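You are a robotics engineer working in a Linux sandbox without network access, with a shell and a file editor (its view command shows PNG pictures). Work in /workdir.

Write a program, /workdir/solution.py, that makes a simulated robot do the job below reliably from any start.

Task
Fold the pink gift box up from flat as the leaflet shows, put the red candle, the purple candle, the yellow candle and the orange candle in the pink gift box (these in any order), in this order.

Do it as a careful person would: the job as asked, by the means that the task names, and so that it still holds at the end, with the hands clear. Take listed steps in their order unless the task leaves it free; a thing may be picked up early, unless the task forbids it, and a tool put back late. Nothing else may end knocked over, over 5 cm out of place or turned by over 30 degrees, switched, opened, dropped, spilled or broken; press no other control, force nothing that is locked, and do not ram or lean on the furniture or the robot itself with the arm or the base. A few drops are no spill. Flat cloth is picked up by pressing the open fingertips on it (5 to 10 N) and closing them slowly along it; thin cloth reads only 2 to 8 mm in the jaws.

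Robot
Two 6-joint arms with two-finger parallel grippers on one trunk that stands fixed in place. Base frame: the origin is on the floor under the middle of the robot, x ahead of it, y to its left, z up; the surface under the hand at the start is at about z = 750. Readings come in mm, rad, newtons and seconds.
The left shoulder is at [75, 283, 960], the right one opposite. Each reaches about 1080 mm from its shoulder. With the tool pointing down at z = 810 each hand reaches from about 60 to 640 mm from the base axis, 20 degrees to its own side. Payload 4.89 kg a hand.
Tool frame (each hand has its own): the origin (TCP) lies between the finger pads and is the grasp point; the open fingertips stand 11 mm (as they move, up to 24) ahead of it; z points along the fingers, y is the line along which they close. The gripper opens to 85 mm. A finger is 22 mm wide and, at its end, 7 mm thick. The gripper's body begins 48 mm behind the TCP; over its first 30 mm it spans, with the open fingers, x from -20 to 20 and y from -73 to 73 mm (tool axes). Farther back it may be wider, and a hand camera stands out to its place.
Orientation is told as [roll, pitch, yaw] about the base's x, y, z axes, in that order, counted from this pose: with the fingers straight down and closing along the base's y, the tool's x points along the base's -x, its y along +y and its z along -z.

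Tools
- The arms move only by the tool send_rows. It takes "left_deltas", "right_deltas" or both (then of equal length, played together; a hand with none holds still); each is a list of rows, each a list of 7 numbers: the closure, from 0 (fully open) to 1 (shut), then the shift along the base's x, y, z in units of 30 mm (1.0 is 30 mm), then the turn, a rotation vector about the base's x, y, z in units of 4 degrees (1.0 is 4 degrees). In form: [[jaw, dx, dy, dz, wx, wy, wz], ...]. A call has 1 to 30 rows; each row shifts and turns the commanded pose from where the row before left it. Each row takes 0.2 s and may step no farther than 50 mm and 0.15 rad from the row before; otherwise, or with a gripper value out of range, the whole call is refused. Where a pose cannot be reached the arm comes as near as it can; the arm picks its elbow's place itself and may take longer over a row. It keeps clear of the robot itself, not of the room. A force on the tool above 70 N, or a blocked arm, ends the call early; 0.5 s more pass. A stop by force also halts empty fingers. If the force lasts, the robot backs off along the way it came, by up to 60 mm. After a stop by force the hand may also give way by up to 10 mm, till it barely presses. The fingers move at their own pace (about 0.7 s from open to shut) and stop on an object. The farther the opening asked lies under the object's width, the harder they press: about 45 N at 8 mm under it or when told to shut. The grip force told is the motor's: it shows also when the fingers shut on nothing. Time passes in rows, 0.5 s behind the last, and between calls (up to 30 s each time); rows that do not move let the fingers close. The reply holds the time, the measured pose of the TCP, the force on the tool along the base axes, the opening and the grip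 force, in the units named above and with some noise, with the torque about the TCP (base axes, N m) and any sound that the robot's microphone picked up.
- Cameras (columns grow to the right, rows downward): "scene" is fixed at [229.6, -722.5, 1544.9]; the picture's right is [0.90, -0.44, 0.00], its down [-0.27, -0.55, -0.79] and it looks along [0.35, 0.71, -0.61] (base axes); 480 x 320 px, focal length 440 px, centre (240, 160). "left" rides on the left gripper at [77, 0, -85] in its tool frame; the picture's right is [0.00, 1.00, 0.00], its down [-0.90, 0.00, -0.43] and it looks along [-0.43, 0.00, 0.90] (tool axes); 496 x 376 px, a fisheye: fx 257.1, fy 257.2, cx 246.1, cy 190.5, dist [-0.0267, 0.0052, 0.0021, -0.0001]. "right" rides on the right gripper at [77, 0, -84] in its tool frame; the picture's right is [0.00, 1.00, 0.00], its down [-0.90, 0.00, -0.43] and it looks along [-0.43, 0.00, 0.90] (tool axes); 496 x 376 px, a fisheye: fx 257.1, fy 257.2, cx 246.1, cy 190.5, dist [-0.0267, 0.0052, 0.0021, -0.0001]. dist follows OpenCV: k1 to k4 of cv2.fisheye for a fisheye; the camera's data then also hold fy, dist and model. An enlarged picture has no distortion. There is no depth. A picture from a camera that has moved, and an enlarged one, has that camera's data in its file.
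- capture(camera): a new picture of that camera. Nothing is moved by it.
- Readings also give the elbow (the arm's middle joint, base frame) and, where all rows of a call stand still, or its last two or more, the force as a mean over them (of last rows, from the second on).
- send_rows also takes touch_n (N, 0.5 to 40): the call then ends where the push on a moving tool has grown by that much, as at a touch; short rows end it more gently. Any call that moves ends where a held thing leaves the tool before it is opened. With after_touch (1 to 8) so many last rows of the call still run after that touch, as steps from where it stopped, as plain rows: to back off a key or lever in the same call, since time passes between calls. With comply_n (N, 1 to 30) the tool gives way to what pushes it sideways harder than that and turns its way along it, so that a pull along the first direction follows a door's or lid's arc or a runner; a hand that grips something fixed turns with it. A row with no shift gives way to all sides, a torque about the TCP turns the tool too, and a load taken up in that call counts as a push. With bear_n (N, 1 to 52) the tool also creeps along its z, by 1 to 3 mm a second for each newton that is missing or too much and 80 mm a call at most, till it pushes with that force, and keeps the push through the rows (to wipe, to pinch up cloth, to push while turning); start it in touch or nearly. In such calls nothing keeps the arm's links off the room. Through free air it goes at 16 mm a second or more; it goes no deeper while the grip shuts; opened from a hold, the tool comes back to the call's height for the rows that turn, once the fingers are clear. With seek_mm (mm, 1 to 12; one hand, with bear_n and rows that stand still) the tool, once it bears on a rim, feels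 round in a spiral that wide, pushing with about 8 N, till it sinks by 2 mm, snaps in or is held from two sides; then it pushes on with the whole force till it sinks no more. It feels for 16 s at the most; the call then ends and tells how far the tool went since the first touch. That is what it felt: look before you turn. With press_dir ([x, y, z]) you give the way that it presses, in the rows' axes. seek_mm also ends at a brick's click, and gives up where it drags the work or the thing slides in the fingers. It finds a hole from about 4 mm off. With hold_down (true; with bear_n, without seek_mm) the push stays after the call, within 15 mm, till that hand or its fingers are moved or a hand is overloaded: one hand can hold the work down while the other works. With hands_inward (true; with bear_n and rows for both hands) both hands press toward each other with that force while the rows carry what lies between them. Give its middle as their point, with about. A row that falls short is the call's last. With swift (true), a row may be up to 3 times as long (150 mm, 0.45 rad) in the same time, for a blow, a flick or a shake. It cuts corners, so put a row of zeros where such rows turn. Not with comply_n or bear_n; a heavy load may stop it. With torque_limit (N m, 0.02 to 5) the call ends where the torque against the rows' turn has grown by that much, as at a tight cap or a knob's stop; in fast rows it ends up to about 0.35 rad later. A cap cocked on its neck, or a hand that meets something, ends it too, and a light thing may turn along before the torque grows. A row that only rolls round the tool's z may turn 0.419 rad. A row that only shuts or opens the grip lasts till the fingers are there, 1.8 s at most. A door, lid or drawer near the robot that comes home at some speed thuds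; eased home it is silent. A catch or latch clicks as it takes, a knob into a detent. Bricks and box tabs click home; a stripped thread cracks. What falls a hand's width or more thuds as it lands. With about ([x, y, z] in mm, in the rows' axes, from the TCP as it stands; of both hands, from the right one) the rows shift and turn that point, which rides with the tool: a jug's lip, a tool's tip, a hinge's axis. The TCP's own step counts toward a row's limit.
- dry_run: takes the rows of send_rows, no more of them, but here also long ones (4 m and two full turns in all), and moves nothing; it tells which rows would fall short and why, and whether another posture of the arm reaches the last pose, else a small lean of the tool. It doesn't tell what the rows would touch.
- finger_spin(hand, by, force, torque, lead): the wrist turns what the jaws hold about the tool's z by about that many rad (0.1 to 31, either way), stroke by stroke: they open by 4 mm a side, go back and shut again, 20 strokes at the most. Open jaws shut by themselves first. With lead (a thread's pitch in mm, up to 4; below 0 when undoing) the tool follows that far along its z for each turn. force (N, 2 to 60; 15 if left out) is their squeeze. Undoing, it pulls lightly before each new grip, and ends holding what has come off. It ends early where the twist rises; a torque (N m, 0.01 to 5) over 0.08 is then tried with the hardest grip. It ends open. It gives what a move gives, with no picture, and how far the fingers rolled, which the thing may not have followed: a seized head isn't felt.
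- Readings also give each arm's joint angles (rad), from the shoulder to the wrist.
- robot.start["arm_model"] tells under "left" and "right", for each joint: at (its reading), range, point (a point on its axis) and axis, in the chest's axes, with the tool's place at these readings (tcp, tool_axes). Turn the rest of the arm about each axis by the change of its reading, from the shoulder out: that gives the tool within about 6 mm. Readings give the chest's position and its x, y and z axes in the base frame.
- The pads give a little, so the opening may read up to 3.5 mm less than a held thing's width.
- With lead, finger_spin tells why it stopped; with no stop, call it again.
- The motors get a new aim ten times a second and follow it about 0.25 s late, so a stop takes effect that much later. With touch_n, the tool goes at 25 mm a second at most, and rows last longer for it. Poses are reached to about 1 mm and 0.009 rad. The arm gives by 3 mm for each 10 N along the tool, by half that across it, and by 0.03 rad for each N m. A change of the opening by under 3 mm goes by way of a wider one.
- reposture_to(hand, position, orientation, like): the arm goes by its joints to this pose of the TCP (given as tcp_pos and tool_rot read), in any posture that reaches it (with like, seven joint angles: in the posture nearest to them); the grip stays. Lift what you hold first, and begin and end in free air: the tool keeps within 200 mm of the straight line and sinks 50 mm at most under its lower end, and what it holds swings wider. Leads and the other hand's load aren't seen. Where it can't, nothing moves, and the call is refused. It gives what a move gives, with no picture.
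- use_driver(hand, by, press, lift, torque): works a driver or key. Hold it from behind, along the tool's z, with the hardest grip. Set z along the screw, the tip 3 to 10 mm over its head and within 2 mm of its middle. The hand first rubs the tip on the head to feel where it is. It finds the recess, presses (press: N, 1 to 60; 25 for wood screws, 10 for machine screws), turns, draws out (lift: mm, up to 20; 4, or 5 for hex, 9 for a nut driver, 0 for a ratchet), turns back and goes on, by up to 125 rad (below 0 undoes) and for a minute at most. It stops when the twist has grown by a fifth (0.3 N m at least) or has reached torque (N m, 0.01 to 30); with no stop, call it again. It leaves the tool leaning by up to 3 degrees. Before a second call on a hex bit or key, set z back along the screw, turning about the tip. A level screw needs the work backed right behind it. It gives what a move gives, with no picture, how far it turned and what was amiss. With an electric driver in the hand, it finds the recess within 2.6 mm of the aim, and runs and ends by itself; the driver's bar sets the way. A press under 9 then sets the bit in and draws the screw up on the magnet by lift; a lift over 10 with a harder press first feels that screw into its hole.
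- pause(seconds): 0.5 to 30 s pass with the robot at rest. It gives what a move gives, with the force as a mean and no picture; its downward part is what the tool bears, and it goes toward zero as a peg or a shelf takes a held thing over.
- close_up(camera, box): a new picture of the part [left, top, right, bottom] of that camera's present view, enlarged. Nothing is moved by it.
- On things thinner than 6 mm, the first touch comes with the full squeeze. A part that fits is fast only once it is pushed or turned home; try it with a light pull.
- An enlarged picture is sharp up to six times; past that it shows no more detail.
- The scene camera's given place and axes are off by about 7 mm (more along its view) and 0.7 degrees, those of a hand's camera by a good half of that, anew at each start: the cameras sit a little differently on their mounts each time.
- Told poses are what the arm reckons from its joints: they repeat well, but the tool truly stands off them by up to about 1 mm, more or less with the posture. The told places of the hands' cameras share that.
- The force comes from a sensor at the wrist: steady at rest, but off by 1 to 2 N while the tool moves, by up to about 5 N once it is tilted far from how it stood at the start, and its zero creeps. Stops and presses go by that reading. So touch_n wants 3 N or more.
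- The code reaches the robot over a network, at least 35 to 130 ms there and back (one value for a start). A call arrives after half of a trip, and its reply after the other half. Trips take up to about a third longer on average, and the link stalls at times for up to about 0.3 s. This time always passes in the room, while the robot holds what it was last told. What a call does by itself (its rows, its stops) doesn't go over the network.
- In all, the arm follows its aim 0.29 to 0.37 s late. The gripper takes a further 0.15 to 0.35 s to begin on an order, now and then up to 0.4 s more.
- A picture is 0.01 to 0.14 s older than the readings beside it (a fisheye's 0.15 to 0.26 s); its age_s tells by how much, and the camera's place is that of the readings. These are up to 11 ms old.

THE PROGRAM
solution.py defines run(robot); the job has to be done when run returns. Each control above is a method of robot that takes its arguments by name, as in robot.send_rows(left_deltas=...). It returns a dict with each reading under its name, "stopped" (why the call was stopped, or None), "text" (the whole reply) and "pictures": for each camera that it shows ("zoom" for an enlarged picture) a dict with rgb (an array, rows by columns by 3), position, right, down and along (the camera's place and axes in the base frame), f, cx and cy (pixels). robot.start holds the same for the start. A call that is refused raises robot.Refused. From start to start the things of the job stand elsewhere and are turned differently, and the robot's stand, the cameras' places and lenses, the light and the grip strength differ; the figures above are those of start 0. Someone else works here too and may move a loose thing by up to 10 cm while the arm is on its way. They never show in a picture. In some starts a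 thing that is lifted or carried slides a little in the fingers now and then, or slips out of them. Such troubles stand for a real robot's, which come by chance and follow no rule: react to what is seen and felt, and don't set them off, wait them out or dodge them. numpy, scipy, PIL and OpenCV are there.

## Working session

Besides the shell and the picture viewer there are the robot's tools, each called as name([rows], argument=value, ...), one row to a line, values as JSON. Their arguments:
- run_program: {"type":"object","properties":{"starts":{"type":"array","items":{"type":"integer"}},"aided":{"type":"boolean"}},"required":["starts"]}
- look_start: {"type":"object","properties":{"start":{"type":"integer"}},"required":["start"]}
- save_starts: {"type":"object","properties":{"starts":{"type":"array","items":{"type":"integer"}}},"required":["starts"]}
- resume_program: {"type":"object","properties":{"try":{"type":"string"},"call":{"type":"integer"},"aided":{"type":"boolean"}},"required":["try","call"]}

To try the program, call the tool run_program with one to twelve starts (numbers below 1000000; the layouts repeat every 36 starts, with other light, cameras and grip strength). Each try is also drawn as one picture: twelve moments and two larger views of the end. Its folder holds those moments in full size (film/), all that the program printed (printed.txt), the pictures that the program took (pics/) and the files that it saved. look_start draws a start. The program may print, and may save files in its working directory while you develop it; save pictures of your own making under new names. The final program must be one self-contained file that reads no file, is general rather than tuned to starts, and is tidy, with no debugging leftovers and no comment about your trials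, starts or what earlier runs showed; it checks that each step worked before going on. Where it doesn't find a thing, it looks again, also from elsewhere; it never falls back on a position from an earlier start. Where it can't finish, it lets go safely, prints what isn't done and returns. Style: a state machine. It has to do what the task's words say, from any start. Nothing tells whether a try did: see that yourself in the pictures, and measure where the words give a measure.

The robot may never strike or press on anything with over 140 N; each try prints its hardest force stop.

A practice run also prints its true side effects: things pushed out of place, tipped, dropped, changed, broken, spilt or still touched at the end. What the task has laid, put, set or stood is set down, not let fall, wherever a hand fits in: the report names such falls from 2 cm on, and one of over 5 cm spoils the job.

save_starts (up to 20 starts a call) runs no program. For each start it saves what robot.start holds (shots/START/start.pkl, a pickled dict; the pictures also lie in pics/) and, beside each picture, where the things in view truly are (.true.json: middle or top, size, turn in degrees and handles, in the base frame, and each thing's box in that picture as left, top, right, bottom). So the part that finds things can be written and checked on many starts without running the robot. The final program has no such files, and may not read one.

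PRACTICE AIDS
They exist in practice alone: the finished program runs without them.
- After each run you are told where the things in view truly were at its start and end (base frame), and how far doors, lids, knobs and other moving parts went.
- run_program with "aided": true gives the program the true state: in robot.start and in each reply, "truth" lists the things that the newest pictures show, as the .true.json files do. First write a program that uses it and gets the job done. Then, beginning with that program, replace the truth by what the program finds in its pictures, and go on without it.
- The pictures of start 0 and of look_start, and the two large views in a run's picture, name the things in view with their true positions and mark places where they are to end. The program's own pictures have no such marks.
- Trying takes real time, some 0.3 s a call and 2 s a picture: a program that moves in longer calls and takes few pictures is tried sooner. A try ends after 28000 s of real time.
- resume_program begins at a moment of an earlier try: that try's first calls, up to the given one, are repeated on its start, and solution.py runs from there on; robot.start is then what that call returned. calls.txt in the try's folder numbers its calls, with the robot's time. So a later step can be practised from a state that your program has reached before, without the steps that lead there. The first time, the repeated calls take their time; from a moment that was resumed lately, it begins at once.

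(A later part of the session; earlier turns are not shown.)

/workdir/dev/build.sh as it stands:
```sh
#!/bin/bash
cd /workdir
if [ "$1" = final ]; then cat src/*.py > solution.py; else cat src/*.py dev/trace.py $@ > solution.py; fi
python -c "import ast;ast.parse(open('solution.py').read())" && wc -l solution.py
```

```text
truly, at the start (base frame, mm): pink gift box middle [463.0, 237.0, 751.0], turned 108.0 degrees; red candle middle [609.0, 416.0, 769.0], turned 117.0 degrees; pink gift box inside top [459.0, 236.0, 753.0], turned 108.0 degrees; purple candle middle [574.0, 550.0, 769.0], turned 75.0 degrees; yellow candle middle [452.0, -77.0, 769.0], turned -95.0 degrees; orange candle middle [574.0, -101.0, 769.0], turned -55.0 degrees; pink gift box left inner wall middle [520.0, 62.0, 751.0], turned to 0.0 degrees (shut 90.0, open 0.0); pink gift box left wall top middle [511.0, 90.0, 751.0], turned to 0.0 degrees (shut 90.0, open 0.0); pink gift box right inner wall middle [407.0, 413.0, 751.0], turned to 0.0 degrees (shut 90.0, open 0.0); pink gift box right wall top middle [416.0, 385.0, 751.0], turned to 0.0 degrees (shut 90.0, open 0.0); pink gift box left outer wall middle [502.0, 118.0, 751.0], turned to 0.0 degrees (shut 90.0, open 0.0); pink gift box right outer wall middle [425.0, 356.0, 751.0], turned to 0.0 degrees (shut 90.0, open 0.0); green t-shirt middle [509.0, -274.0, 781.0], its own corners (two of the hem, then the upper outer ends) [[481.0, -308.0, 752.0], [492.0, -250.0, 751.0], [477.0, -188.0, 751.0], [546.0, -322.0, 751.0]], the middle of its top edge [529.0, -210.0, 769.0], 20% lying open; pink gift box left front ear middle [589.0, 147.0, 751.0], turned to 0.0 degrees (shut 90.0, open 0.0); pink gift box left back ear middle [414.0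, 91.0, 751.0], turned to 0.0 degrees (shut 90.0, open 0.0); pink gift box right front ear middle [512.0, 384.0, 751.0], turned to 0.0 degrees (shut 90.0, open 0.0)
truly, at the end (base frame, mm): pink gift box middle [465.0, 214.0, 751.0], turned -72.0 degrees; red candle middle [489.0, 221.0, 772.0], turned 117.0 degrees; pink gift box inside top [469.0, 215.0, 753.0], turned -72.0 degrees; purple candle middle [442.0, 264.0, 772.0], turned 105.0 degrees; yellow candle middle [430.0, 201.0, 772.0], turned -35.0 degrees; orange candle middle [478.0, 158.0, 772.0], turned -70.0 degrees; pink gift box left wall top middle [435.0, 304.0, 804.0], turned to 93.7 degrees (shut 90.0, open 0.0); pink gift box left outer wall middle [434.0, 307.0, 778.0], turned to 89.5 degrees (shut 90.0, open 0.0); pink gift box left front ear middle [399.0, 292.0, 779.0], turned to 89.5 degrees (shut 90.0, open 0.0); pink gift box left inner wall middle [437.0, 301.0, 778.0], turned to 85.5 degrees (shut 90.0, open 0.0); pink gift box front wall middle [400.0, 192.0, 778.0], turned to 86.1 degrees (shut 90.0, open 0.0); pink gift box back wall middle [529.0, 235.0, 778.0], turned to 89.0 degrees (shut 90.0, open 0.0); pink gift box right wall top middle [495.0, 123.0, 804.0], turned to 92.3 degrees (shut 90.0, open 0.0); pink gift box right inner wall middle [494.0, 127.0, 778.0], turned to 86.9 degrees (shut 90.0, open 0.0); pink gift box right front ear middle [459.0, 111.0, 779.0], turned to 89.5 degrees (shut 90.0, open 0.0); pink gift box right outer wall middle [496.0, 120.0, 778.0], turned to 89.5 degrees (shut 90.0, open 0.0)
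truly, parts that move: pink gift box left inner wall turns from 90 (shut) to 0 (open) degrees: 0 at the start, 0 to 108.8 on the way, 85.5 at the end; pink gift box left wall top turns from 90 (shut) to 0 (open) degrees: 0 at the start, 0 to 98.9 on the way, 93.7 at the end; pink gift box right inner wall turns from 90 (shut) to 0 (open) degrees: 0 at the start, 0 to 108.7 on the way, 86.9 at the end; pink gift box right wall top turns from 90 (shut) to 0 (open) degrees: 0 at the start, 0 to 98.1 on the way, 92.3 at the end; pink gift box left outer wall turns from 90 (shut) to 0 (open) degrees: 0 at the start, 0 to 90.5 on the way, 89.5 at the end; pink gift box right outer wall turns from 90 (shut) to 0 (open) degrees: 0 at the start, 0 to 90.5 on the way, 89.5 at the end; pink gift box left front ear turns from 90 (shut) to 0 (open) degrees: 0 at the start, -39.5 to 144.1 on the way, 89.5 at the end; pink gift box left back ear turns from 90 (shut) to 0 (open) degrees: 0 at the start, -47.6 to 144.7 on the way, 89.6 at the end
done

start 104: the program ran to its end; ended at 686 s after 274 calls; force stops 0; side effects: none; picture: runs/058_start104/film.png
truly, at the start (base frame, mm): pink gift box middle [746.0, -281.0, 751.0], turned -137.0 degrees; red candle middle [1018.0, -160.0, 769.0], turned 90.0 degrees; pink gift box inside top [749.0, -284.0, 753.0], turned -137.0 degrees; purple candle middle [889.0, -65.0, 769.0], turned -15.0 degrees; yellow candle middle [591.0, -548.0, 769.0], turned -72.0 degrees; orange candle middle [509.0, -506.0, 769.0], turned -147.0 degrees; green t-shirt middle [379.0, -695.0, 781.0], its own corners (two of the hem, then the upper outer ends) [[335.0, -699.0, 752.0], [384.0, -666.0, 751.0], [416.0, -612.0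, 751.0], [370.0, -755.0, 751.0]], the middle of its top edge [438.0, -664.0, 769.0], 20% lying open; pink gift box left front ear middle [775.0, -129.0, 751.0], turned to 0.0 degrees (shut 90.0, open 0.0); pink gift box right inner wall middle [610.0, -406.0, 751.0], turned to 0.0 degrees (shut 90.0, open 0.0); pink gift box front wall middle [683.0, -213.0, 751.0], turned to 0.0 degrees (shut 90.0, open 0.0); pink gift box right wall top middle [632.0, -386.0, 751.0], turned to 0.0 degrees (shut 90.0, open 0.0); pink gift box right back ear middle [717.0, -433.0, 751.0], turned to 0.0 degrees (shut 90.0, open 0.0); pink gift box right outer wall middle [654.0, -366.0, 751.0], turned to 0.0 degrees (shut 90.0, open 0.0); cream ribbon reel middle [769.0, -755.0, 760.0], turned -135.0 degrees; pink gift box left outer wall middle [838.0, -196.0, 751.0], turned to 0.0 degrees (shut 90.0, open 0.0); pink gift box left wall top middle [860.0, -176.0, 751.0], turned to 0.0 degrees (shut 90.0, open 0.0)
truly, at the end (base frame, mm): pink gift box middle [742.0, -281.0, 751.0], turned 154.0 degrees; red candle middle [791.0, -310.0, 772.0], turned 45.0 degrees; pink gift box inside top [740.0, -285.0, 753.0], turned 154.0 degrees; purple candle middle [754.0, -255.0, 772.0], turned 15.0 degrees; yellow candle middle [729.0, -310.0, 772.0], turned -12.0 degrees; orange candle middle [691.0, -262.0, 772.0], turned -147.0 degrees; green t-shirt middle [379.0, -695.0, 781.0], its own corners (two of the hem, then the upper outer ends) [[335.0, -699.0, 752.0], [384.0, -666.0, 751.0], [416.0, -612.0, 751.0], [370.0, -755.0, 751.0]], the middle of its top edge [438.0, -664.0, 769.0], 20% lying open
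truly, parts that move: pink gift box left front ear turns from 90 (shut) to 0 (open) degrees: 0 at the start, -38.1 to 145.8 on the way, 89.6 at the end; pink gift box right inner wall turns from 90 (shut) to 0 (open) degrees: 0 at the start, 0 to 109.1 on the way, 89.2 at the end; pink gift box front wall turns from 90 (shut) to 0 (open) degrees: 0 at the start, 0 to 149.2 on the way, 89.2 at the end; pink gift box right wall top turns from 90 (shut) to 0 (open) degrees: 0 at the start, 0 to 98.9 on the way, 90 at the end; pink gift box right back ear turns from 90 (shut) to 0 (open) degrees: 0 at the start, -30.7 to 142.3 on the way, 89.5 at the end; pink gift box right outer wall turns from 90 (shut) to 0 (open) degrees: 0 at the start, 0 to 90.2 on the way, 89.4 at the end; pink gift box left outer wall turns from 90 (shut) to 0 (open) degrees: 0 at the start, 0 to 90.3 on the way, 89.4 at the end; pink gift box left wall top turns from 90 (shut) to 0 (open) degrees: 0 at the start, 0 to 99.3 on the way, 88.5 at the end
done

start 105: the program ran to its end; ended at 751 s after 301 calls; force stops 0; side effects: none; picture: runs/058_start105/film.png
truly, at the start (base frame, mm): pink gift box middle [803.0, -337.0, 751.0], turned -138.0 degrees; red candle middle [802.0, -130.0, 769.0], turned -55.0 degrees; pink gift box inside top [805.0, -340.0, 753.0], turned -138.0 degrees; purple candle middle [873.0, -80.0, 769.0], turned 44.0 degrees; yellow candle middle [521.0, -494.0, 769.0], turned 42.0 degrees; orange candle middle [795.0, -559.0, 769.0], turned -124.0 degrees; pink gift box right inner wall middle [665.0, -460.0, 751.0], turned to 0.0 degrees (shut 90.0, open 0.0); pink gift box right wall top middle [687.0, -441.0, 751.0], turned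 to 0.0 degrees (shut 90.0, open 0.0); pink gift box right outer wall middle [709.0, -421.0, 751.0], turned to 0.0 degrees (shut 90.0, open 0.0); green t-shirt middle [414.0, -731.0, 781.0], its own corners (two of the hem, then the upper outer ends) [[370.0, -735.0, 752.0], [419.0, -701.0, 751.0], [452.0, -647.0, 751.0], [406.0, -790.0, 751.0]], the middle of its top edge [473.0, -699.0, 769.0], 20% lying open; pink gift box right front ear middle [649.0, -352.0, 751.0], turned to 0.0 degrees (shut 90.0, open 0.0); pink gift box right back ear middle [771.0, -489.0, 751.0], turned to 0.0 degrees (shut 90.0, open 0.0); pink gift box front wall middle [741.0, -268.0, 751.0], turned to 0.0 degrees (shut 90.0, open 0.0); pink gift box back wall middle [865.0, -407.0, 751.0], turned to -0.0 degrees (shut 90.0, open 0.0); cream ribbon reel middle [805.0, -790.0, 760.0], turned -135.0 degrees
truly, at the end (base frame, mm): pink gift box middle [787.0, -330.0, 751.0], turned -58.0 degrees; red candle middle [815.0, -380.0, 772.0], turned -127.0 degrees; pink gift box inside top [790.0, -328.0, 753.0], turned -58.0 degrees; purple candle middle [760.0, -349.0, 772.0], turned 44.0 degrees; yellow candle middle [756.0, -285.0, 772.0], turned 12.0 degrees; orange candle middle [812.0, -315.0, 772.0], turned -94.0 degrees; green t-shirt middle [414.0, -731.0, 781.0], its own corners (two of the hem, then the upper outer ends) [[370.0, -735.0, 752.0], [419.0, -701.0, 751.0], [452.0, -647.0, 751.0], [406.0, -790.0, 751.0]], the middle of its top edge [473.0, -699.0, 769.0], 20% lying open
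truly, parts that move: pink gift box right inner wall turns from 90 (shut) to 0 (open) degrees: 0 at the start, 0 to 108.5 on the way, 89.7 at the end; pink gift box right wall top turns from 90 (shut) to 0 (open) degrees: 0 at the start, 0 to 98.7 on the way, 89.6 at the end; pink gift box right outer wall turns from 90 (shut) to 0 (open) degrees: 0 at the start, 0 to 90 on the way, 89.4 at the end; pink gift box right front ear turns from 90 (shut) to 0 (open) degrees: 0 at the start, -32 to 147.3 on the way, 89.6 at the end; pink gift box right back ear turns from 90 (shut) to 0 (open) degrees: 0 at the start, -27.9 to 141.5 on the way, 89.5 at the end; pink gift box front wall turns from 90 (shut) to 0 (open) degrees: 0 at the start, 0 to 147.8 on the way, 89.6 at the end; pink gift box back wall turns from 90 (shut) to 0 (open) degrees: -0 at the start, -0 to 146.8 on the way, 86.1 at the end; pink gift box left outer wall turns from 90 (shut) to 0 (open) degrees: 0 at the start, 0 to 90.2 on the way, 89.4 at the end
done

start 106: the program ran to its end; ended at 709 s after 295 calls; force stops 0; side effects: none; picture: runs/058_start106/film.png
truly, at the start (base frame, mm): pink gift box middle [769.0, 160.0, 751.0], turned 89.0 degrees; red candle middle [654.0, 438.0, 769.0], turned 165.0 degrees; pink gift box inside top [765.0, 160.0, 753.0], turned 89.0 degrees; purple candle middle [816.0, 487.0, 769.0], turned -125.0 degrees; yellow candle middle [605.0, 73.0, 769.0], turned 20.0 degrees; orange candle middle [731.0, -93.0, 769.0], turned -37.0 degrees; pink gift box right back ear middle [680.0, 286.0, 751.0], turned to 0.0 degrees (shut 90.0, open 0.0); pink gift box right inner wall middle [773.0, 344.0, 751.0], turned to 0.0 degrees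 (shut 90.0, open 0.0); pink gift box right wall top middle [773.0, 315.0, 751.0], turned to 0.0 degrees (shut 90.0, open 0.0); pink gift box right outer wall middle [772.0, 285.0, 751.0], turned to 0.0 degrees (shut 90.0, open 0.0); pink gift box left back ear middle [674.0, 38.0, 751.0], turned to 0.0 degrees (shut 90.0, open 0.0); pink gift box back wall middle [676.0, 162.0, 751.0], turned to 0.0 degrees (shut 90.0, open 0.0); green t-shirt middle [709.0, -324.0, 781.0], its own corners (two of the hem, then the upper outer ends) [[681.0, -358.0, 752.0], [692.0, -300.0, 751.0], [677.0, -238.0, 751.0], [746.0, -372.0, 751.0]], the middle of its top edge [729.0, -260.0, 769.0], 20% lying open; pink gift box left inner wall middle [765.0, -24.0, 751.0], turned to 0.0 degrees (shut 90.0, open 0.0); pink gift box left wall top middle [765.0, 5.0, 751.0], turned to 0.0 degrees (shut 90.0, open 0.0); pink gift box left outer wall middle [766.0, 35.0, 751.0], turned to 0.0 degrees (shut 90.0, open 0.0)
truly, at the end (base frame, mm): pink gift box middle [715.0, 173.0, 751.0], turned -132.0 degrees; red candle middle [688.0, 198.0, 772.0], turned 164.0 degrees; pink gift box inside top [718.0, 170.0, 753.0], turned -132.0 degrees; purple candle middle [750.0, 220.0, 772.0], turned -169.0 degrees; yellow candle middle [675.0, 136.0, 772.0], turned 85.0 degrees; orange candle middle [735.0, 158.0, 772.0], turned -21.0 degrees; pink gift box right front ear middle [622.0, 128.0, 779.0], turned to 89.5 degrees (shut 90.0, open 0.0); pink gift box right wall top middle [651.0, 102.0, 805.0], turned to 89.7 degrees (shut 90.0, open 0.0); pink gift box front wall middle [664.0, 219.0, 778.0], turned to 86.1 degrees (shut 90.0, open 0.0); pink gift box right outer wall middle [649.0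, 100.0, 778.0], turned to 89.4 degrees (shut 90.0, open 0.0); pink gift box right inner wall middle [654.0, 105.0, 778.0], turned to 89.5 degrees (shut 90.0, open 0.0)
truly, parts that move: pink gift box right back ear turns from 90 (shut) to 0 (open) degrees: 0 at the start, -49.7 to 141.9 on the way, 89.6 at the end; pink gift box right inner wall turns from 90 (shut) to 0 (open) degrees: 0 at the start, 0 to 109.3 on the way, 89.5 at the end; pink gift box right wall top turns from 90 (shut) to 0 (open) degrees: 0 at the start, 0 to 98.8 on the way, 89.7 at the end; pink gift box right outer wall turns from 90 (shut) to 0 (open) degrees: 0 at the start, 0 to 90.3 on the way, 89.4 at the end; pink gift box left back ear turns from 90 (shut) to 0 (open) degrees: 0 at the start, -49.7 to 145.3 on the way, 89.6 at the end; pink gift box back wall turns from 90 (shut) to 0 (open) degrees: 0 at the start, 0 to 152.1 on the way, 89.4 at the end; pink gift box left inner wall turns from 90 (shut) to 0 (open) degrees: 0 at the start, 0 to 108.8 on the way, 91.7 at the end; pink gift box left wall top turns from 90 (shut) to 0 (open) degrees: 0 at the start, 0 to 99.1 on the way, 87.5 at the end
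setback in clear: the candle slipped out
done

start 107: the program ran to its end; ended at 690 s after 269 calls; force stops 0; side effects: none; picture: runs/058_start107/film.png
truly, at the start (base frame, mm): pink gift box middle [652.0, 252.0, 751.0], turned 52.0 degrees; red candle middle [499.0, 469.0, 769.0], turned -86.0 degrees; pink gift box inside top [648.0, 255.0, 753.0], turned 52.0 degrees; purple candle middle [593.0, 545.0, 769.0], turned -37.0 degrees; yellow candle middle [725.0, 19.0, 769.0], turned 126.0 degrees; orange candle middle [823.0, 54.0, 769.0], turned 83.0 degrees; pink gift box left inner wall middle [539.0, 106.0, 751.0], turned to 0.0 degrees (shut 90.0, open 0.0); pink gift box back wall middle [578.0, 309.0, 751.0], turned to 0.0 degrees (shut 90.0, open 0.0); pink gift box left front ear middle [648.0, 98.0, 751.0], turned to 0.0 degrees (shut 90.0, open 0.0); pink gift box left wall top middle [557.0, 130.0, 751.0], turned to 0.0 degrees (shut 90.0, open 0.0); pink gift box right back ear middle [655.0, 407.0, 751.0], turned to 0.0 degrees (shut 90.0, open 0.0); pink gift box left outer wall middle [575.0, 153.0, 751.0], turned to 0.0 degrees (shut 90.0, open 0.0); pink gift box left back ear middle [503.0, 210.0, 751.0], turned to 0.0 degrees (shut 90.0, open 0.0); green t-shirt middle [660.0, -274.0, 781.0], its own corners (two of the hem, then the upper outer ends) [[631.0, -308.0, 752.0], [642.0, -250.0, 751.0], [627.0, -188.0, 751.0], [696.0, -322.0, 751.0]], the middle of its top edge [679.0, -210.0, 769.0], 20% lying open; pink gift box right outer wall middle [728.0, 351.0, 751.0], turned to 0.0 degrees (shut 90.0, open 0.0); pink gift box right wall top middle [746.0, 375.0, 751.0], turned to 0.0 degrees (shut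 90.0, open 0.0)
truly, at the end (base frame, mm): pink gift box middle [644.0, 244.0, 751.0], turned -137.0 degrees; red candle middle [681.0, 288.0, 772.0], turned -71.0 degrees; pink gift box inside top [647.0, 241.0, 753.0], turned -137.0 degrees; purple candle middle [599.0, 211.0, 772.0], turned 82.0 degrees; yellow candle middle [665.0, 222.0, 772.0], turned 126.0 degrees; orange candle middle [622.0, 268.0, 772.0], turned 83.0 degrees; pink gift box right front ear middle [548.0, 208.0, 779.0], turned to 89.5 degrees (shut 90.0, open 0.0); pink gift box right wall top middle [574.0, 179.0, 805.0], turned to 89.6 degrees (shut 90.0, open 0.0); pink gift box right outer wall middle [572.0, 177.0, 778.0], turned to 89.4 degrees (shut 90.0, open 0.0); pink gift box right inner wall middle [577.0, 182.0, 778.0], turned to 89.7 degrees (shut 90.0, open 0.0); pink gift box front wall middle [598.0, 294.0, 778.0], turned to 86.1 degrees (shut 90.0, open 0.0); pink gift box back wall middle [689.0, 195.0, 778.0], turned to 89.3 degrees (shut 90.0, open 0.0)
truly, parts that move: pink gift box left inner wall turns from 90 (shut) to 0 (open) degrees: 0 at the start, -0.1 to 109.2 on the way, 84.8 at the end; pink gift box back wall turns from 90 (shut) to 0 (open) degrees: 0 at the start, 0 to 150.4 on the way, 89.3 at the end; pink gift box left front ear turns from 90 (shut) to 0 (open) degrees: 0 at the start, -27.9 to 144.9 on the way, 89.5 at the end; pink gift box left wall top turns from 90 (shut) to 0 (open) degrees: 0 at the start, 0 to 97.8 on the way, 94.5 at the end; pink gift box right back ear turns from 90 (shut) to 0 (open) degrees: 0 at the start, -43 to 141.4 on the way, 89.6 at the end; pink gift box left outer wall turns from 90 (shut) to 0 (open) degrees: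 0 at the start, 0 to 90 on the way, 89.5 at the end; pink gift box left back ear turns from 90 (shut) to 0 (open) degrees: 0 at the start, -43 to 144 on the way, 89.6 at the end; pink gift box right outer wall turns from 90 (shut) to 0 (open) degrees: 0 at the start, 0 to 89.9 on the way, 89.4 at the end
done

start 108: the program ran to its end; ended at 735 s after 277 calls; force stops 0; side effects: none; picture: runs/058_start108/film.png
truly, at the start (base frame, mm): pink gift box middle [643.0, 216.0, 751.0], turned -74.0 degrees; red candle middle [525.0, 426.0, 769.0], turned -64.0 degrees; pink gift box inside top [647.0, 217.0, 753.0], turned -74.0 degrees; purple candle middle [805.0, 287.0, 769.0], turned 154.0 degrees; yellow candle middle [737.0, -83.0, 769.0], turned -169.0 degrees; orange candle middle [649.0, -91.0, 769.0], turned 158.0 degrees; pink gift box left front ear middle [520.0, 310.0, 751.0], turned to 0.0 degrees (shut 90.0, open 0.0); pink gift box left inner wall middle [592.0, 393.0, 751.0], turned to 0.0 degrees (shut 90.0, open 0.0); pink gift box left wall top middle [600.0, 365.0, 751.0], turned to 0.0 degrees (shut 90.0, open 0.0); pink gift box left outer wall middle [608.0, 336.0, 751.0], turned to 0.0 degrees (shut 90.0, open 0.0); pink gift box left back ear middle [697.0, 361.0, 751.0], turned to 0.0 degrees (shut 90.0, open 0.0); pink gift box front wall middle [553.0, 190.0, 751.0], turned to 0.0 degrees (shut 90.0, open 0.0); green t-shirt middle [659.0, -324.0, 781.0], its own corners (two of the hem, then the upper outer ends) [[631.0, -358.0, 752.0], [642.0, -300.0, 751.0], [627.0, -238.0, 751.0], [696.0, -372.0, 751.0]], the middle of its top edge [679.0, -260.0, 769.0], 20% lying open; pink gift box right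 front ear middle [589.0, 71.0, 751.0], turned to 0.0 degrees (shut 90.0, open 0.0); pink gift box right inner wall middle [694.0, 39.0, 751.0], turned to 0.0 degrees (shut 90.0, open 0.0); pink gift box back wall middle [733.0, 242.0, 751.0], turned to -0.0 degrees (shut 90.0, open 0.0)
truly, at the end (base frame, mm): pink gift box middle [604.0, 145.0, 751.0], turned -75.0 degrees; red candle middle [588.0, 199.0, 772.0], turned -64.0 degrees; pink gift box inside top [608.0, 146.0, 753.0], turned -75.0 degrees; purple candle middle [572.0, 136.0, 772.0], turned 169.0 degrees; yellow candle middle [616.0, 89.0, 772.0], turned 164.0 degrees; orange candle middle [632.0, 152.0, 772.0], turned -157.0 degrees; pink gift box front wall middle [540.0, 128.0, 778.0], turned to 89.2 degrees (shut 90.0, open 0.0); pink gift box left wall top middle [580.0, 237.0, 805.0], turned to 88.7 degrees (shut 90.0, open 0.0); pink gift box left outer wall middle [579.0, 240.0, 778.0], turned to 89.4 degrees (shut 90.0, open 0.0); pink gift box left inner wall middle [581.0, 233.0, 779.0], turned to 90.5 degrees (shut 90.0, open 0.0); pink gift box right wall top middle [629.0, 53.0, 805.0], turned to 89.8 degrees (shut 90.0, open 0.0); pink gift box right inner wall middle [628.0, 57.0, 778.0], turned to 89.4 degrees (shut 90.0, open 0.0); pink gift box right outer wall middle [630.0, 50.0, 778.0], turned to 89.4 degrees (shut 90.0, open 0.0); pink gift box back wall middle [670.0, 162.0, 778.0], turned to 86.1 degrees (shut 90.0, open 0.0)
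truly, parts that move: pink gift box left front ear turns from 90 (shut) to 0 (open) degrees: 0 at the start, -49.1 to 143.2 on the way, 89.6 at the end; pink gift box left inner wall turns from 90 (shut) to 0 (open) degrees: 0 at the start, 0 to 109 on the way, 90.5 at the end; pink gift box left wall top turns from 90 (shut) to 0 (open) degrees: 0 at the start, 0 to 98.9 on the way, 88.7 at the end; pink gift box left outer wall turns from 90 (shut) to 0 (open) degrees: 0 at the start, 0 to 90.5 on the way, 89.4 at the end; pink gift box left back ear turns from 90 (shut) to 0 (open) degrees: 0 at the start, -27.9 to 142 on the way, 89.5 at the end; pink gift box front wall turns from 90 (shut) to 0 (open) degrees: 0 at the start, 0 to 152 on the way, 89.2 at the end; pink gift box right front ear turns from 90 (shut) to 0 (open) degrees: 0 at the start, -49.1 to 143.4 on the way, 89.6 at the end; pink gift box right inner wall turns from 90 (shut) to 0 (open) degrees: 0 at the start, 0 to 108.3 on the way, 89.4 at the end
done

start 109: the program ran to its end; ended at 683 s after 286 calls; force stops 0; side effects: none; picture: runs/058_start109/film.png
truly, at the start (base frame, mm): pink gift box middle [695.0, -394.0, 751.0], turned -107.0 degrees; red candle middle [648.0, -190.0, 769.0], turned 79.0 degrees; pink gift box inside top [699.0, -395.0, 753.0], turned -107.0 degrees; purple candle middle [733.0, -149.0, 769.0], turned 71.0 degrees; yellow candle middle [574.0, -643.0, 769.0], turned 65.0 degrees; orange candle middle [418.0, -614.0, 769.0], turned 8.0 degrees; pink gift box left front ear middle [645.0, -247.0, 751.0], turned to 0.0 degrees (shut 90.0, open 0.0); green t-shirt middle [308.0, -766.0, 781.0], its own corners (two of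 the hem, then the upper outer ends) [[264.0, -770.0, 752.0], [313.0, -737.0, 751.0], [346.0, -683.0, 751.0], [300.0, -826.0, 751.0]], the middle of its top edge [367.0, -734.0, 769.0], 20% lying open; pink gift box right front ear middle [570.0, -485.0, 751.0], turned to 0.0 degrees (shut 90.0, open 0.0); pink gift box left inner wall middle [751.0, -218.0, 751.0], turned to 0.0 degrees (shut 90.0, open 0.0); pink gift box right inner wall middle [640.0, -569.0, 751.0], turned to 0.0 degrees (shut 90.0, open 0.0); pink gift box left wall top middle [742.0, -246.0, 751.0], turned to 0.0 degrees (shut 90.0, open 0.0); pink gift box right wall top middle [649.0, -541.0, 751.0], turned to 0.0 degrees (shut 90.0, open 0.0); pink gift box left outer wall middle [733.0, -274.0, 751.0], turned to 0.0 degrees (shut 90.0, open 0.0); pink gift box right outer wall middle [658.0, -513.0, 751.0], turned to 0.0 degrees (shut 90.0, open 0.0); pink gift box front wall middle [606.0, -366.0, 751.0], turned to 0.0 degrees (shut 90.0, open 0.0)
truly, at the end (base frame, mm): pink gift box middle [681.0, -398.0, 751.0], turned 174.0 degrees; red candle middle [624.0, -398.0, 772.0], turned 49.0 degrees; pink gift box inside top [680.0, -402.0, 753.0], turned 174.0 degrees; purple candle middle [685.0, -373.0, 772.0], turned 116.0 degrees; yellow candle middle [676.0, -436.0, 772.0], turned 155.0 degrees; orange candle middle [735.0, -410.0, 772.0], turned 53.0 degrees; green t-shirt middle [308.0, -766.0, 781.0], its own corners (two of the hem, then the upper outer ends) [[264.0, -770.0, 752.0], [313.0, -737.0, 751.0], [346.0, -683.0, 751.0], [300.0, -826.0, 751.0]], the middle of its top edge [367.0, -734.0, 769.0], 20% lying open; pink gift box right back ear middle [582.0, -426.0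, 779.0], turned to 89.5 degrees (shut 90.0, open 0.0); pink gift box right wall top middle [586.0, -387.0, 805.0], turned to 88.6 degrees (shut 90.0, open 0.0); pink gift box right outer wall middle [583.0, -387.0, 778.0], turned to 89.4 degrees (shut 90.0, open 0.0); pink gift box right inner wall middle [590.0, -387.0, 779.0], turned to 90.7 degrees (shut 90.0, open 0.0)
truly, parts that move: pink gift box left front ear turns from 90 (shut) to 0 (open) degrees: 0 at the start, -46.7 to 146.7 on the way, 89.6 at the end; pink gift box right front ear turns from 90 (shut) to 0 (open) degrees: 0 at the start, -46.7 to 142.9 on the way, 89.6 at the end; pink gift box left inner wall turns from 90 (shut) to 0 (open) degrees: 0 at the start, 0 to 108.9 on the way, 87.6 at the end; pink gift box right inner wall turns from 90 (shut) to 0 (open) degrees: 0 at the start, 0 to 109.5 on the way, 90.7 at the end; pink gift box left wall top turns from 90 (shut) to 0 (open) degrees: 0 at the start, 0 to 99 on the way, 91.6 at the end; pink gift box right wall top turns from 90 (shut) to 0 (open) degrees: 0 at the start, 0 to 98.2 on the way, 88.6 at the end; pink gift box left outer wall turns from 90 (shut) to 0 (open) degrees: 0 at the start, 0 to 90.1 on the way, 89.4 at the end; pink gift box right outer wall turns from 90 (shut) to 0 (open) degrees: 0 at the start, 0 to 90 on the way, 89.4 at the end
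done

start 110: the program ran to its end; ended at 510 s after 213 calls; force stops 1, the hardest at 70 N; side effects: none; picture: runs/058_start110/film.png
truly, at the start (base frame, mm): pink gift box middle [822.0, -457.0, 751.0], turned -139.0 degrees; red candle middle [1006.0, -243.0, 769.0], turned 10.0 degrees; pink gift box inside top [825.0, -460.0, 753.0], turned -139.0 degrees; purple candle middle [867.0, -182.0, 769.0], turned -86.0 degrees; yellow candle middle [486.0, -486.0, 769.0], turned 11.0 degrees; orange candle middle [572.0, -563.0, 769.0], turned 92.0 degrees; green t-shirt middle [414.0, -801.0, 781.0], its own corners (two of the hem, then the upper outer ends) [[370.0, -805.0, 752.0], [419.0, -772.0, 751.0], [452.0, -718.0, 751.0], [406.0, -861.0, 751.0]], the middle of its top edge [473.0, -770.0, 769.0], 20% lying open; pink gift box right front ear middle [668.0, -469.0, 751.0], turned to 0.0 degrees (shut 90.0, open 0.0); pink gift box right inner wall middle [683.0, -577.0, 751.0], turned to 0.0 degrees (shut 90.0, open 0.0); pink gift box right wall top middle [705.0, -558.0, 751.0], turned to 0.0 degrees (shut 90.0, open 0.0); pink gift box right outer wall middle [727.0, -539.0, 751.0], turned to 0.0 degrees (shut 90.0, open 0.0)
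truly, at the end (base frame, mm): pink gift box middle [744.0, -350.0, 751.0], turned -90.0 degrees; red candle middle [1006.0, -243.0, 769.0], turned 10.0 degrees; pink gift box inside top [748.0, -350.0, 753.0], turned -90.0 degrees; purple candle middle [846.0, -114.0, 769.0], turned -71.0 degrees; yellow candle middle [486.0, -486.0, 769.0], turned 11.0 degrees; orange candle middle [572.0, -563.0, 769.0], turned 92.0 degrees; green t-shirt middle [414.0, -801.0, 781.0], its own corners (two of the hem, then the upper outer ends) [[370.0, -805.0, 752.0], [419.0, -772.0, 751.0], [452.0, -718.0, 751.0], [406.0, -861.0, 751.0]], the middle of its top edge [473.0, -770.0, 769.0], 20% lying open
truly, parts that move: pink gift box right front ear turns from 90 (shut) to 0 (open) degrees: 0 at the start, -48.8 to 143.1 on the way, 91.6 at the end; pink gift box right inner wall turns from 90 (shut) to 0 (open) degrees: 0 at the start, 0 to 81.3 on the way, 62.1 at the end; pink gift box right wall top turns from 90 (shut) to 0 (open) degrees: 0 at the start, 0 to 152.4 on the way, 119.8 at the end; pink gift box right outer wall turns from 90 (shut) to 0 (open) degrees: 0 at the start, 0 to 90 on the way, 7.6 at the end; pink gift box front wall turns from 90 (shut) to 0 (open) degrees: 0 at the start, 0 to 151.9 on the way, 84.5 at the end; pink gift box back wall turns from 90 (shut) to 0 (open) degrees: 0 at the start, 0 to 147.7 on the way, 83.9 at the end; pink gift box left front ear turns from 90 (shut) to 0 (open) degrees: 0 at the start, -48.8 to 0.1 on the way, -23.9 at the end; pink gift box right back ear turns from 90 (shut) to 0 (open) degrees: 0 at the start, -31.5 to 142.9 on the way, 91.5 at the end
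the tabs of an end wall do not click into their slots
not done: the box is not folded; the red candle is not in the box; the purple candle is not in the box; the yellow candle is not in the box; the orange candle is not in the box

start 111: the program ran to its end; ended at 700 s after 269 calls; force stops 0; side effects: none; picture: runs/058_start111/film.png
truly, at the start (base frame, mm): pink gift box middle [496.0, 197.0, 751.0], turned -110.0 degrees; red candle middle [525.0, 496.0, 769.0], turned -157.0 degrees; pink gift box inside top [500.0, 195.0, 753.0], turned -110.0 degrees; purple candle middle [725.0, 350.0, 769.0], turned 96.0 degrees; yellow candle middle [408.0, -153.0, 769.0], turned 86.0 degrees; orange candle middle [556.0, -116.0, 769.0], turned -178.0 degrees; pink gift box right back ear middle [541.0, 49.0, 751.0], turned to 0.0 degrees (shut 90.0, open 0.0); pink gift box right inner wall middle [434.0, 23.0, 751.0], turned to 0.0 degrees (shut 90.0, open 0.0); pink gift box right wall top middle [444.0, 51.0, 751.0], turned to 0.0 degrees (shut 90.0, open 0.0); green t-shirt middle [559.0, -324.0, 781.0], its own corners (two of the hem, then the upper outer ends) [[531.0, -358.0, 752.0], [542.0, -300.0, 751.0], [527.0, -238.0, 751.0], [596.0, -372.0, 751.0]], the middle of its top edge [579.0, -260.0, 769.0], 20% lying open; pink gift box right outer wall middle [454.0, 79.0, 751.0], turned to 0.0 degrees (shut 90.0, open 0.0); pink gift box left front ear middle [451.0, 345.0, 751.0], turned to 0.0 degrees (shut 90.0, open 0.0); pink gift box left inner wall middle [558.0, 370.0, 751.0], turned to 0.0 degrees (shut 90.0, open 0.0); pink gift box left wall top middle [548.0, 342.0, 751.0], turned to 0.0 degrees (shut 90.0, open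 0.0); pink gift box left outer wall middle [538.0, 314.0, 751.0], turned to 0.0 degrees (shut 90.0, open 0.0); pink gift box back wall middle [584.0, 165.0, 751.0], turned to 0.0 degrees (shut 90.0, open 0.0)
truly, at the end (base frame, mm): pink gift box middle [503.0, 177.0, 751.0], turned 110.0 degrees; red candle middle [525.0, 496.0, 769.0], turned -157.0 degrees; pink gift box inside top [499.0, 176.0, 753.0], turned 110.0 degrees; purple candle middle [746.0, 51.0, 769.0], turned 66.0 degrees; yellow candle middle [408.0, -153.0, 769.0], turned 86.0 degrees; orange candle middle [556.0, -116.0, 769.0], turned -178.0 degrees; pink gift box right back ear middle [433.0, 256.0, 778.0], turned to 83.8 degrees (shut 90.0, open 0.0); pink gift box right inner wall middle [452.0, 316.0, 806.0], turned to 13.9 degrees (shut 90.0, open 0.0); pink gift box back wall middle [440.0, 154.0, 778.0], turned to 88.0 degrees (shut 90.0, open 0.0); pink gift box right wall top middle [452.0, 315.0, 777.0], turned to 52.5 degrees (shut 90.0, open 0.0); pink gift box right outer wall middle [461.0, 292.0, 762.0], turned to 24.0 degrees (shut 90.0, open 0.0); pink gift box right front ear middle [504.0, 281.0, 777.0], turned to 85.0 degrees (shut 90.0, open 0.0); pink gift box left wall top middle [536.0, 87.0, 805.0], turned to 89.3 degrees (shut 90.0, open 0.0); pink gift box left inner wall middle [534.0, 91.0, 779.0], turned to 89.9 degrees (shut 90.0, open 0.0); pink gift box front wall middle [566.0, 200.0, 778.0], turned to 89.0 degrees (shut 90.0, open 0.0); pink gift box left outer wall middle [537.0, 84.0, 778.0], turned to 89.4 degrees (shut 90.0, open 0.0)
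truly, parts that move: pink gift box right back ear turns from 90 (shut) to 0 (open) degrees: 0 at the start, -27.9 to 142.3 on the way, 83.8 at the end; pink gift box right inner wall turns from 90 (shut) to 0 (open) degrees: 0 at the start, 0 to 63.2 on the way, 13.9 at the end; pink gift box right wall top turns from 90 (shut) to 0 (open) degrees: 0 at the start, 0 to 98.8 on the way, 52.5 at the end; pink gift box right outer wall turns from 90 (shut) to 0 (open) degrees: 0 at the start, 0 to 90.5 on the way, 24 at the end; pink gift box left front ear turns from 90 (shut) to 0 (open) degrees: 0 at the start, -57.3 to 142.2 on the way, 89.6 at the end; pink gift box left inner wall turns from 90 (shut) to 0 (open) degrees: 0 at the start, 0 to 106.9 on the way, 89.9 at the end; pink gift box left wall top turns from 90 (shut) to 0 (open) degrees: 0 at the start, 0 to 99.1 on the way, 89.3 at the end; pink gift box left outer wall turns from 90 (shut) to 0 (open) degrees: 0 at the start, 0 to 90.2 on the way, 89.4 at the end
the tabs of an end wall do not click into their slots
not done: the box is not folded; the red candle is not in the box; the purple candle is not in the box; the yellow candle is not in the box; the orange candle is not in the box
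```

```bash
cd /workdir && ls runs/058_start110 runs/058_start110/pics | head -80 && tail -50 runs/058_start110/calls.txt | cut -c1-260; cat /tmp/x0.py; cat dev/flapstat.py
```

```text
runs/058_start110:
calls.txt
film
film.png
pics
printed.txt
solution.py

runs/058_start110/pics:
000_left.json
000_left.png
000_right.json
000_right.png
000_scene.json
000_scene.png
004_right.json
004_right.png
006_right.json
006_right.png
009_right.json
009_right.png
012_right.json
012_right.png
015_right.json
015_right.png
028_right.json
028_right.png
039_right.json
039_right.png
051_right.json
051_right.png
076_right.json
076_right.png
080_right.json
080_right.png
083_right.json
083_right.png
092_right.json
092_right.png
103_right.json
103_right.png
127_right.json
127_right.png
131_right.json
131_right.png
141_right.json
141_right.png
168_right.json
168_right.png
249_right.json
249_right.png
164 402.8 s send_rows
165 404.1 s send_rows
166 405.4 s send_rows
167 408.6 s send_rows
168 411.1 s send_rows
169 413.0 s send_rows
170 414.7 s send_rows
171 416.2 s send_rows
172 417.7 s send_rows
173 419.2 s send_rows
174 421.7 s send_rows
175 423.8 s send_rows
176 425.5 s send_rows
177 427.0 s send_rows
178 428.5 s send_rows
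179 429.8 s send_rows
180 433.5 s send_rows
181 436.0 s send_rows
182 437.5 s send_rows
183 439.0 s send_rows
184 442.3 s send_rows
185 444.4 s send_rows
186 446.3 s send_rows
187 447.6 s send_rows
188 448.9 s send_rows
189 452.1 s send_rows
190 455.2 s send_rows
191 456.9 s send_rows
192 458.4 s send_rows
193 459.9 s send_rows
194 463.2 s send_rows
195 465.3 s send_rows
196 467.2 s send_rows
197 468.5 s send_rows
198 469.8 s send_rows
199 473.1 s send_rows
200 476.3 s send_rows
201 478.0 s send_rows
202 479.5 s send_rows
203 481.0 s send_rows
204 484.3 s send_rows
205 486.4 s send_rows
206 488.3 s send_rows
207 489.6 s send_rows
208 493.0 s send_rows
209 493.1 s capture
210 495.6 s send_rows
211 498.7 s send_rows
212 504.2 s send_rows
213 509.6 s send_rows


def flap_test(robot, folder, state, start, end, lift=False):
    j = resumed(robot, folder, state, start); H = j.hands; hand = j.worker.name
    hinge = j.box.end_hinge(end); cam = H.aim[hand].camera; inward = -hinge.u
    H.aim[hand] = H.aim[hand].opened(0); H.aim[j.holder.name] = H.aim[j.holder.name].opened(0)
    H.settle(hand)
    j.pressing = 38 * Z; H.zero[j.holder.name] = 0 * Z
    out = []
    twist = max((90, -90), key=lambda t: j.planner.free_gaps(j.worker, flap_regrip(hinge, cam, t) + flap_over(hinge, cam + t), j.other_shape(j.worker))[3:-7].min())
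    def show(tag):
        p = hinge.into(H.position(hand)); f = H.force(hand) @ hinge.axes
        a = dict(x.split('=') for x in _ang().split())
        out.append('%s(%.0f,%.0f)F%.0f,%.0f %s/%s/%s%s' % (tag, p[0], p[2] - finger_length(H.width(hand)), f[0], f[2], a.get(SIDE + 'ow', 0), a.get(SIDE + 'wt', 0), a.get(SIDE + 'iw', 0), H.reply.get('heard') or ''))
    if lift:
        j.lift_edge(hinge, cam, FLAP_LIFT); show('lift')
    upright = flap_upright(hinge, cam)
    H.move(hand, upright[:1], step=15, rest=1); H.settle(hand)
    for a in (upright[1:19], upright[19:24], upright[24:]):
        H.move(hand, a, rest=1); show('u')
    H.wait(2); show('hold')
    back = flap_regrip(hinge, cam, twist)
    H.move(hand, back[:2], step=10, rest=1); show('b')
    H.move(hand, back[2:], step=10, rest=1); show('b')
    cam += twist
    over = flap_over(hinge, cam)
    H.move(hand, over[:1], rest=2); show('open')
    for i in range(1, len(over), 2):
        H.move(hand, over[i:i + 2], step=4, rest=0); show('o')
    j.lock(hinge, cam); show('end%d' % H.clicks)
    print(' '.join(out))
import re,sys,glob
for r in sorted(sum((glob.glob('/workdir/runs/%s'%a) for a in sys.argv[1:]),[])):
    L=open(r+'/log.txt').read().split('\n'); i=0; err=''
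    for i,l in enumerate(L):
        if 'locate' in l and 'err' in l and not 'locate' in L[i-1]: err=re.search(r'err (\[.*?\])',l)[1]
        if l.startswith('STATE fold_flap'):
            seq=[]; 
            for m in L[i+1:]:
                if not m.startswith('   #'): break
                seq.append(m)
            before=dict(re.findall(r'([lr](?:iw|wt|ow))=(\d+)',seq[0])); k=[c for c in 'lr' if c+'iw' not in before]
            out=[]
            for m in seq:
                d=dict(re.findall(r'([lr](?:iw|wt|ow))=(\d+)',m)); c=[c for c in k if c+'iw' in d]
                if c: c=c[0]; out.append('%s/%s'%(d[c+'iw'],d.get(c+'wt',0)))
            u=float(re.search(r'W \[\s*(\S+)',seq[0])[1])
            print(r.split('/')[-1][4:],'%+d'%(1 if u>0 else -1),err,' '.join(out[:2]+out[3:9]),out[-1])
```

View /workdir/runs/058_start110/film.png

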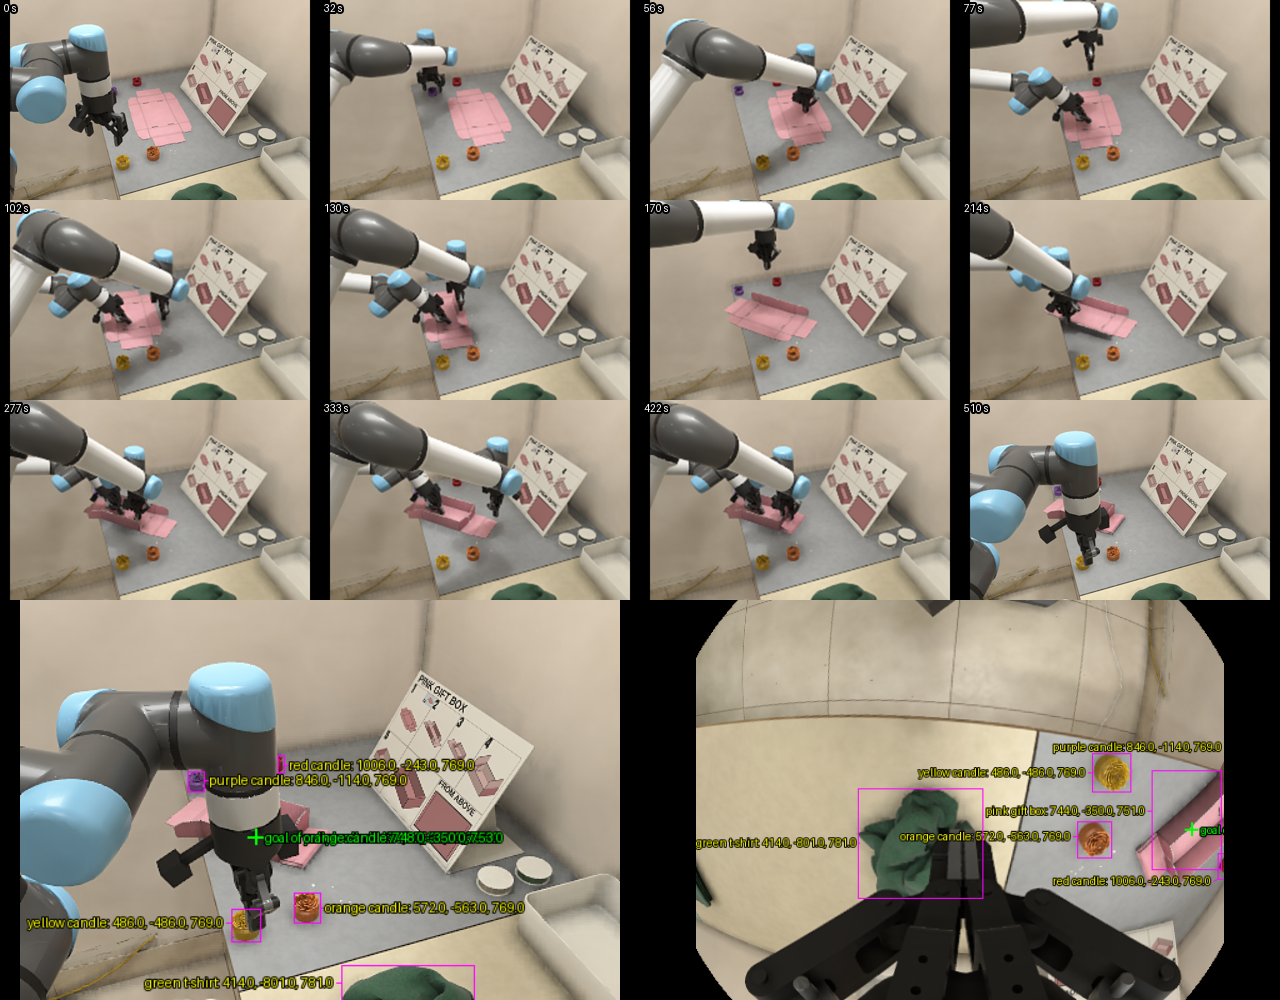

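View /workdir/runs/058_start111/film.png

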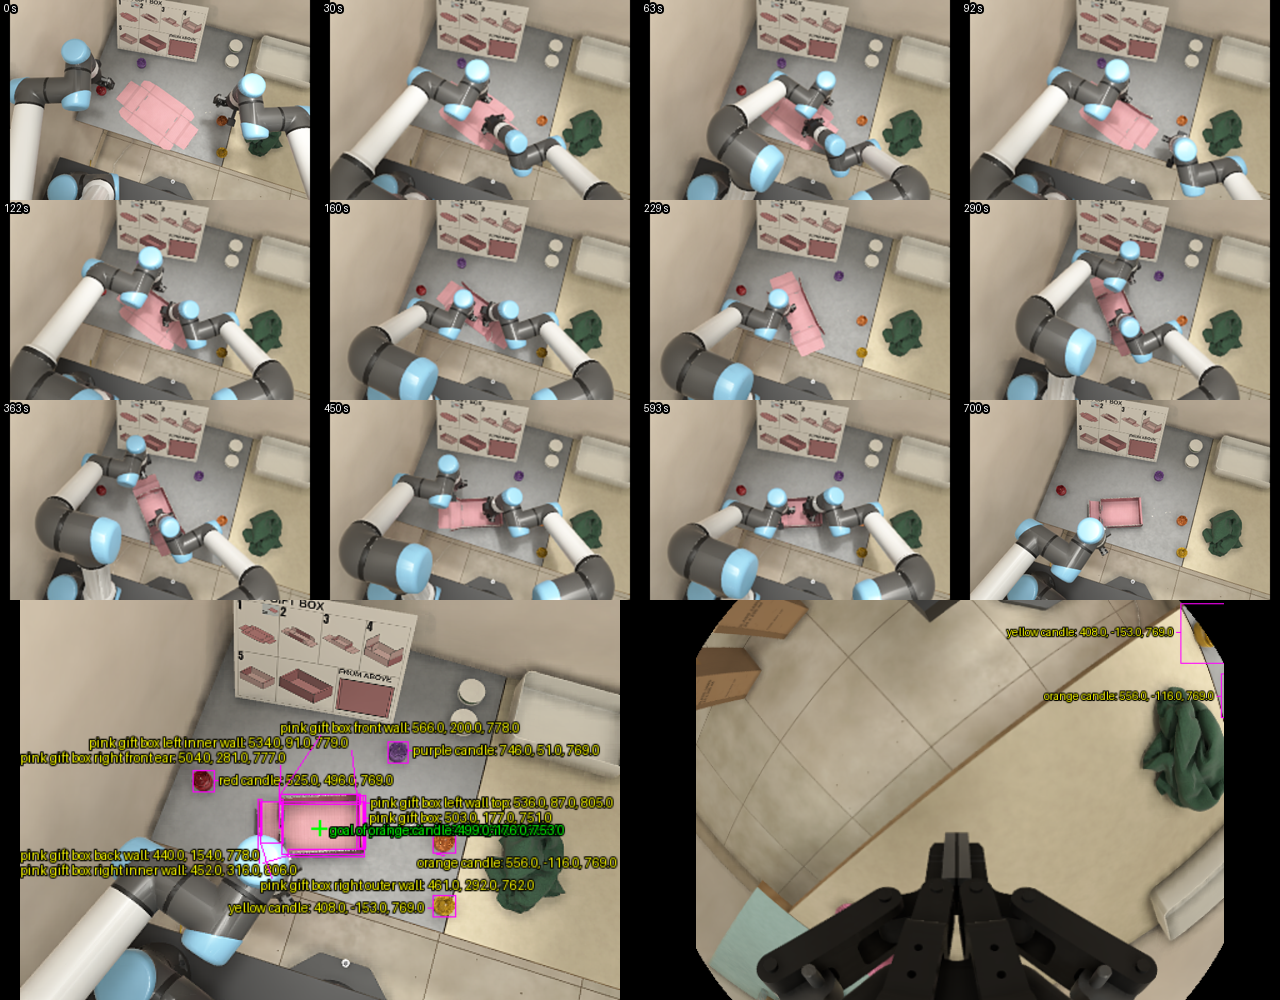

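```bash
cd /workdir && dev/build.sh && ls dev && cat dev/resum*.py 2>/dev/null | head -40; cat dev/lg.sh
```

```text
1842 solution.py
build.sh
common.py
data.py
desks.pkl
e1.py
e10.py
e11.py
e12.py
e13.py
e14.py
e15.py
e16.py
e17.py
e18.py
e19.py
e2.py
e20.py
e21.py
e3.py
e4.py
e5.py
e6.py
e7.py
e8.py
e9.py
final_v1.py
flapstat.py
lg.sh
lib0.py
liftstat.py
mock.py
mont.py
pr.sh
rec.py
rec2.py
rec3.py
resume.py
rooms.pkl
smoke.py
sub.py
top.py
trace.py


def resumed(robot, folder, call, start):
    st = _pickle.load(open('/workdir/runs/%s/state_%d.pkl' % (folder, call), 'rb'))
    s0 = _pickle.load(open('/workdir/shots/%d/start.pkl' % (start % 36), 'rb'))
    j = Job.__new__(Job); j.robot = robot; j.hands = Hands(robot); j.pictures = []
    F = lambda p: Frame(p, p[2])
    j.room = Room(F(st['desk']), F(st['leaflet'])); j.room.candles = st['candles']
    middle = j.room.desk.at(200, -DESK_WIDTH / 2)
    j.worker, j.holder = sorted((Arm(h, s0) for h in HANDS), key=lambda a: a.distance(middle))
    j.planner = Planner(j.room, j.worker, j.holder)
    j.resting = {a.name: j.planner.resting_pose(a) for a in (j.worker, j.holder)}
    j.mounts = st['mounts']; b = st['box']; j.box = Box(F(b[0]), *b[1:]); j.angles = {1: 90, -1: 90}; j.steps = []
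    j.pinning = j.pressing = j.in_hand = None; j.packed = st['packed']; j.shifts = j.setbacks = 0
    _J.append(j); _truth(robot.start)
    return j
#!/bin/bash
# lg.sh run from to : compact log
awk "/$2/,/$3/" /workdir/runs/$1/log.txt | sed -E 's/<_run_code:[0-9]+//; s/stroke:[0-9]+<//; s/shift:[0-9]+<//; s/<(pack|clear):[0-9]+//; s/  +/ /g; s/the commanded pose is now the measured one//' | cut -c1-${4:-210}
```

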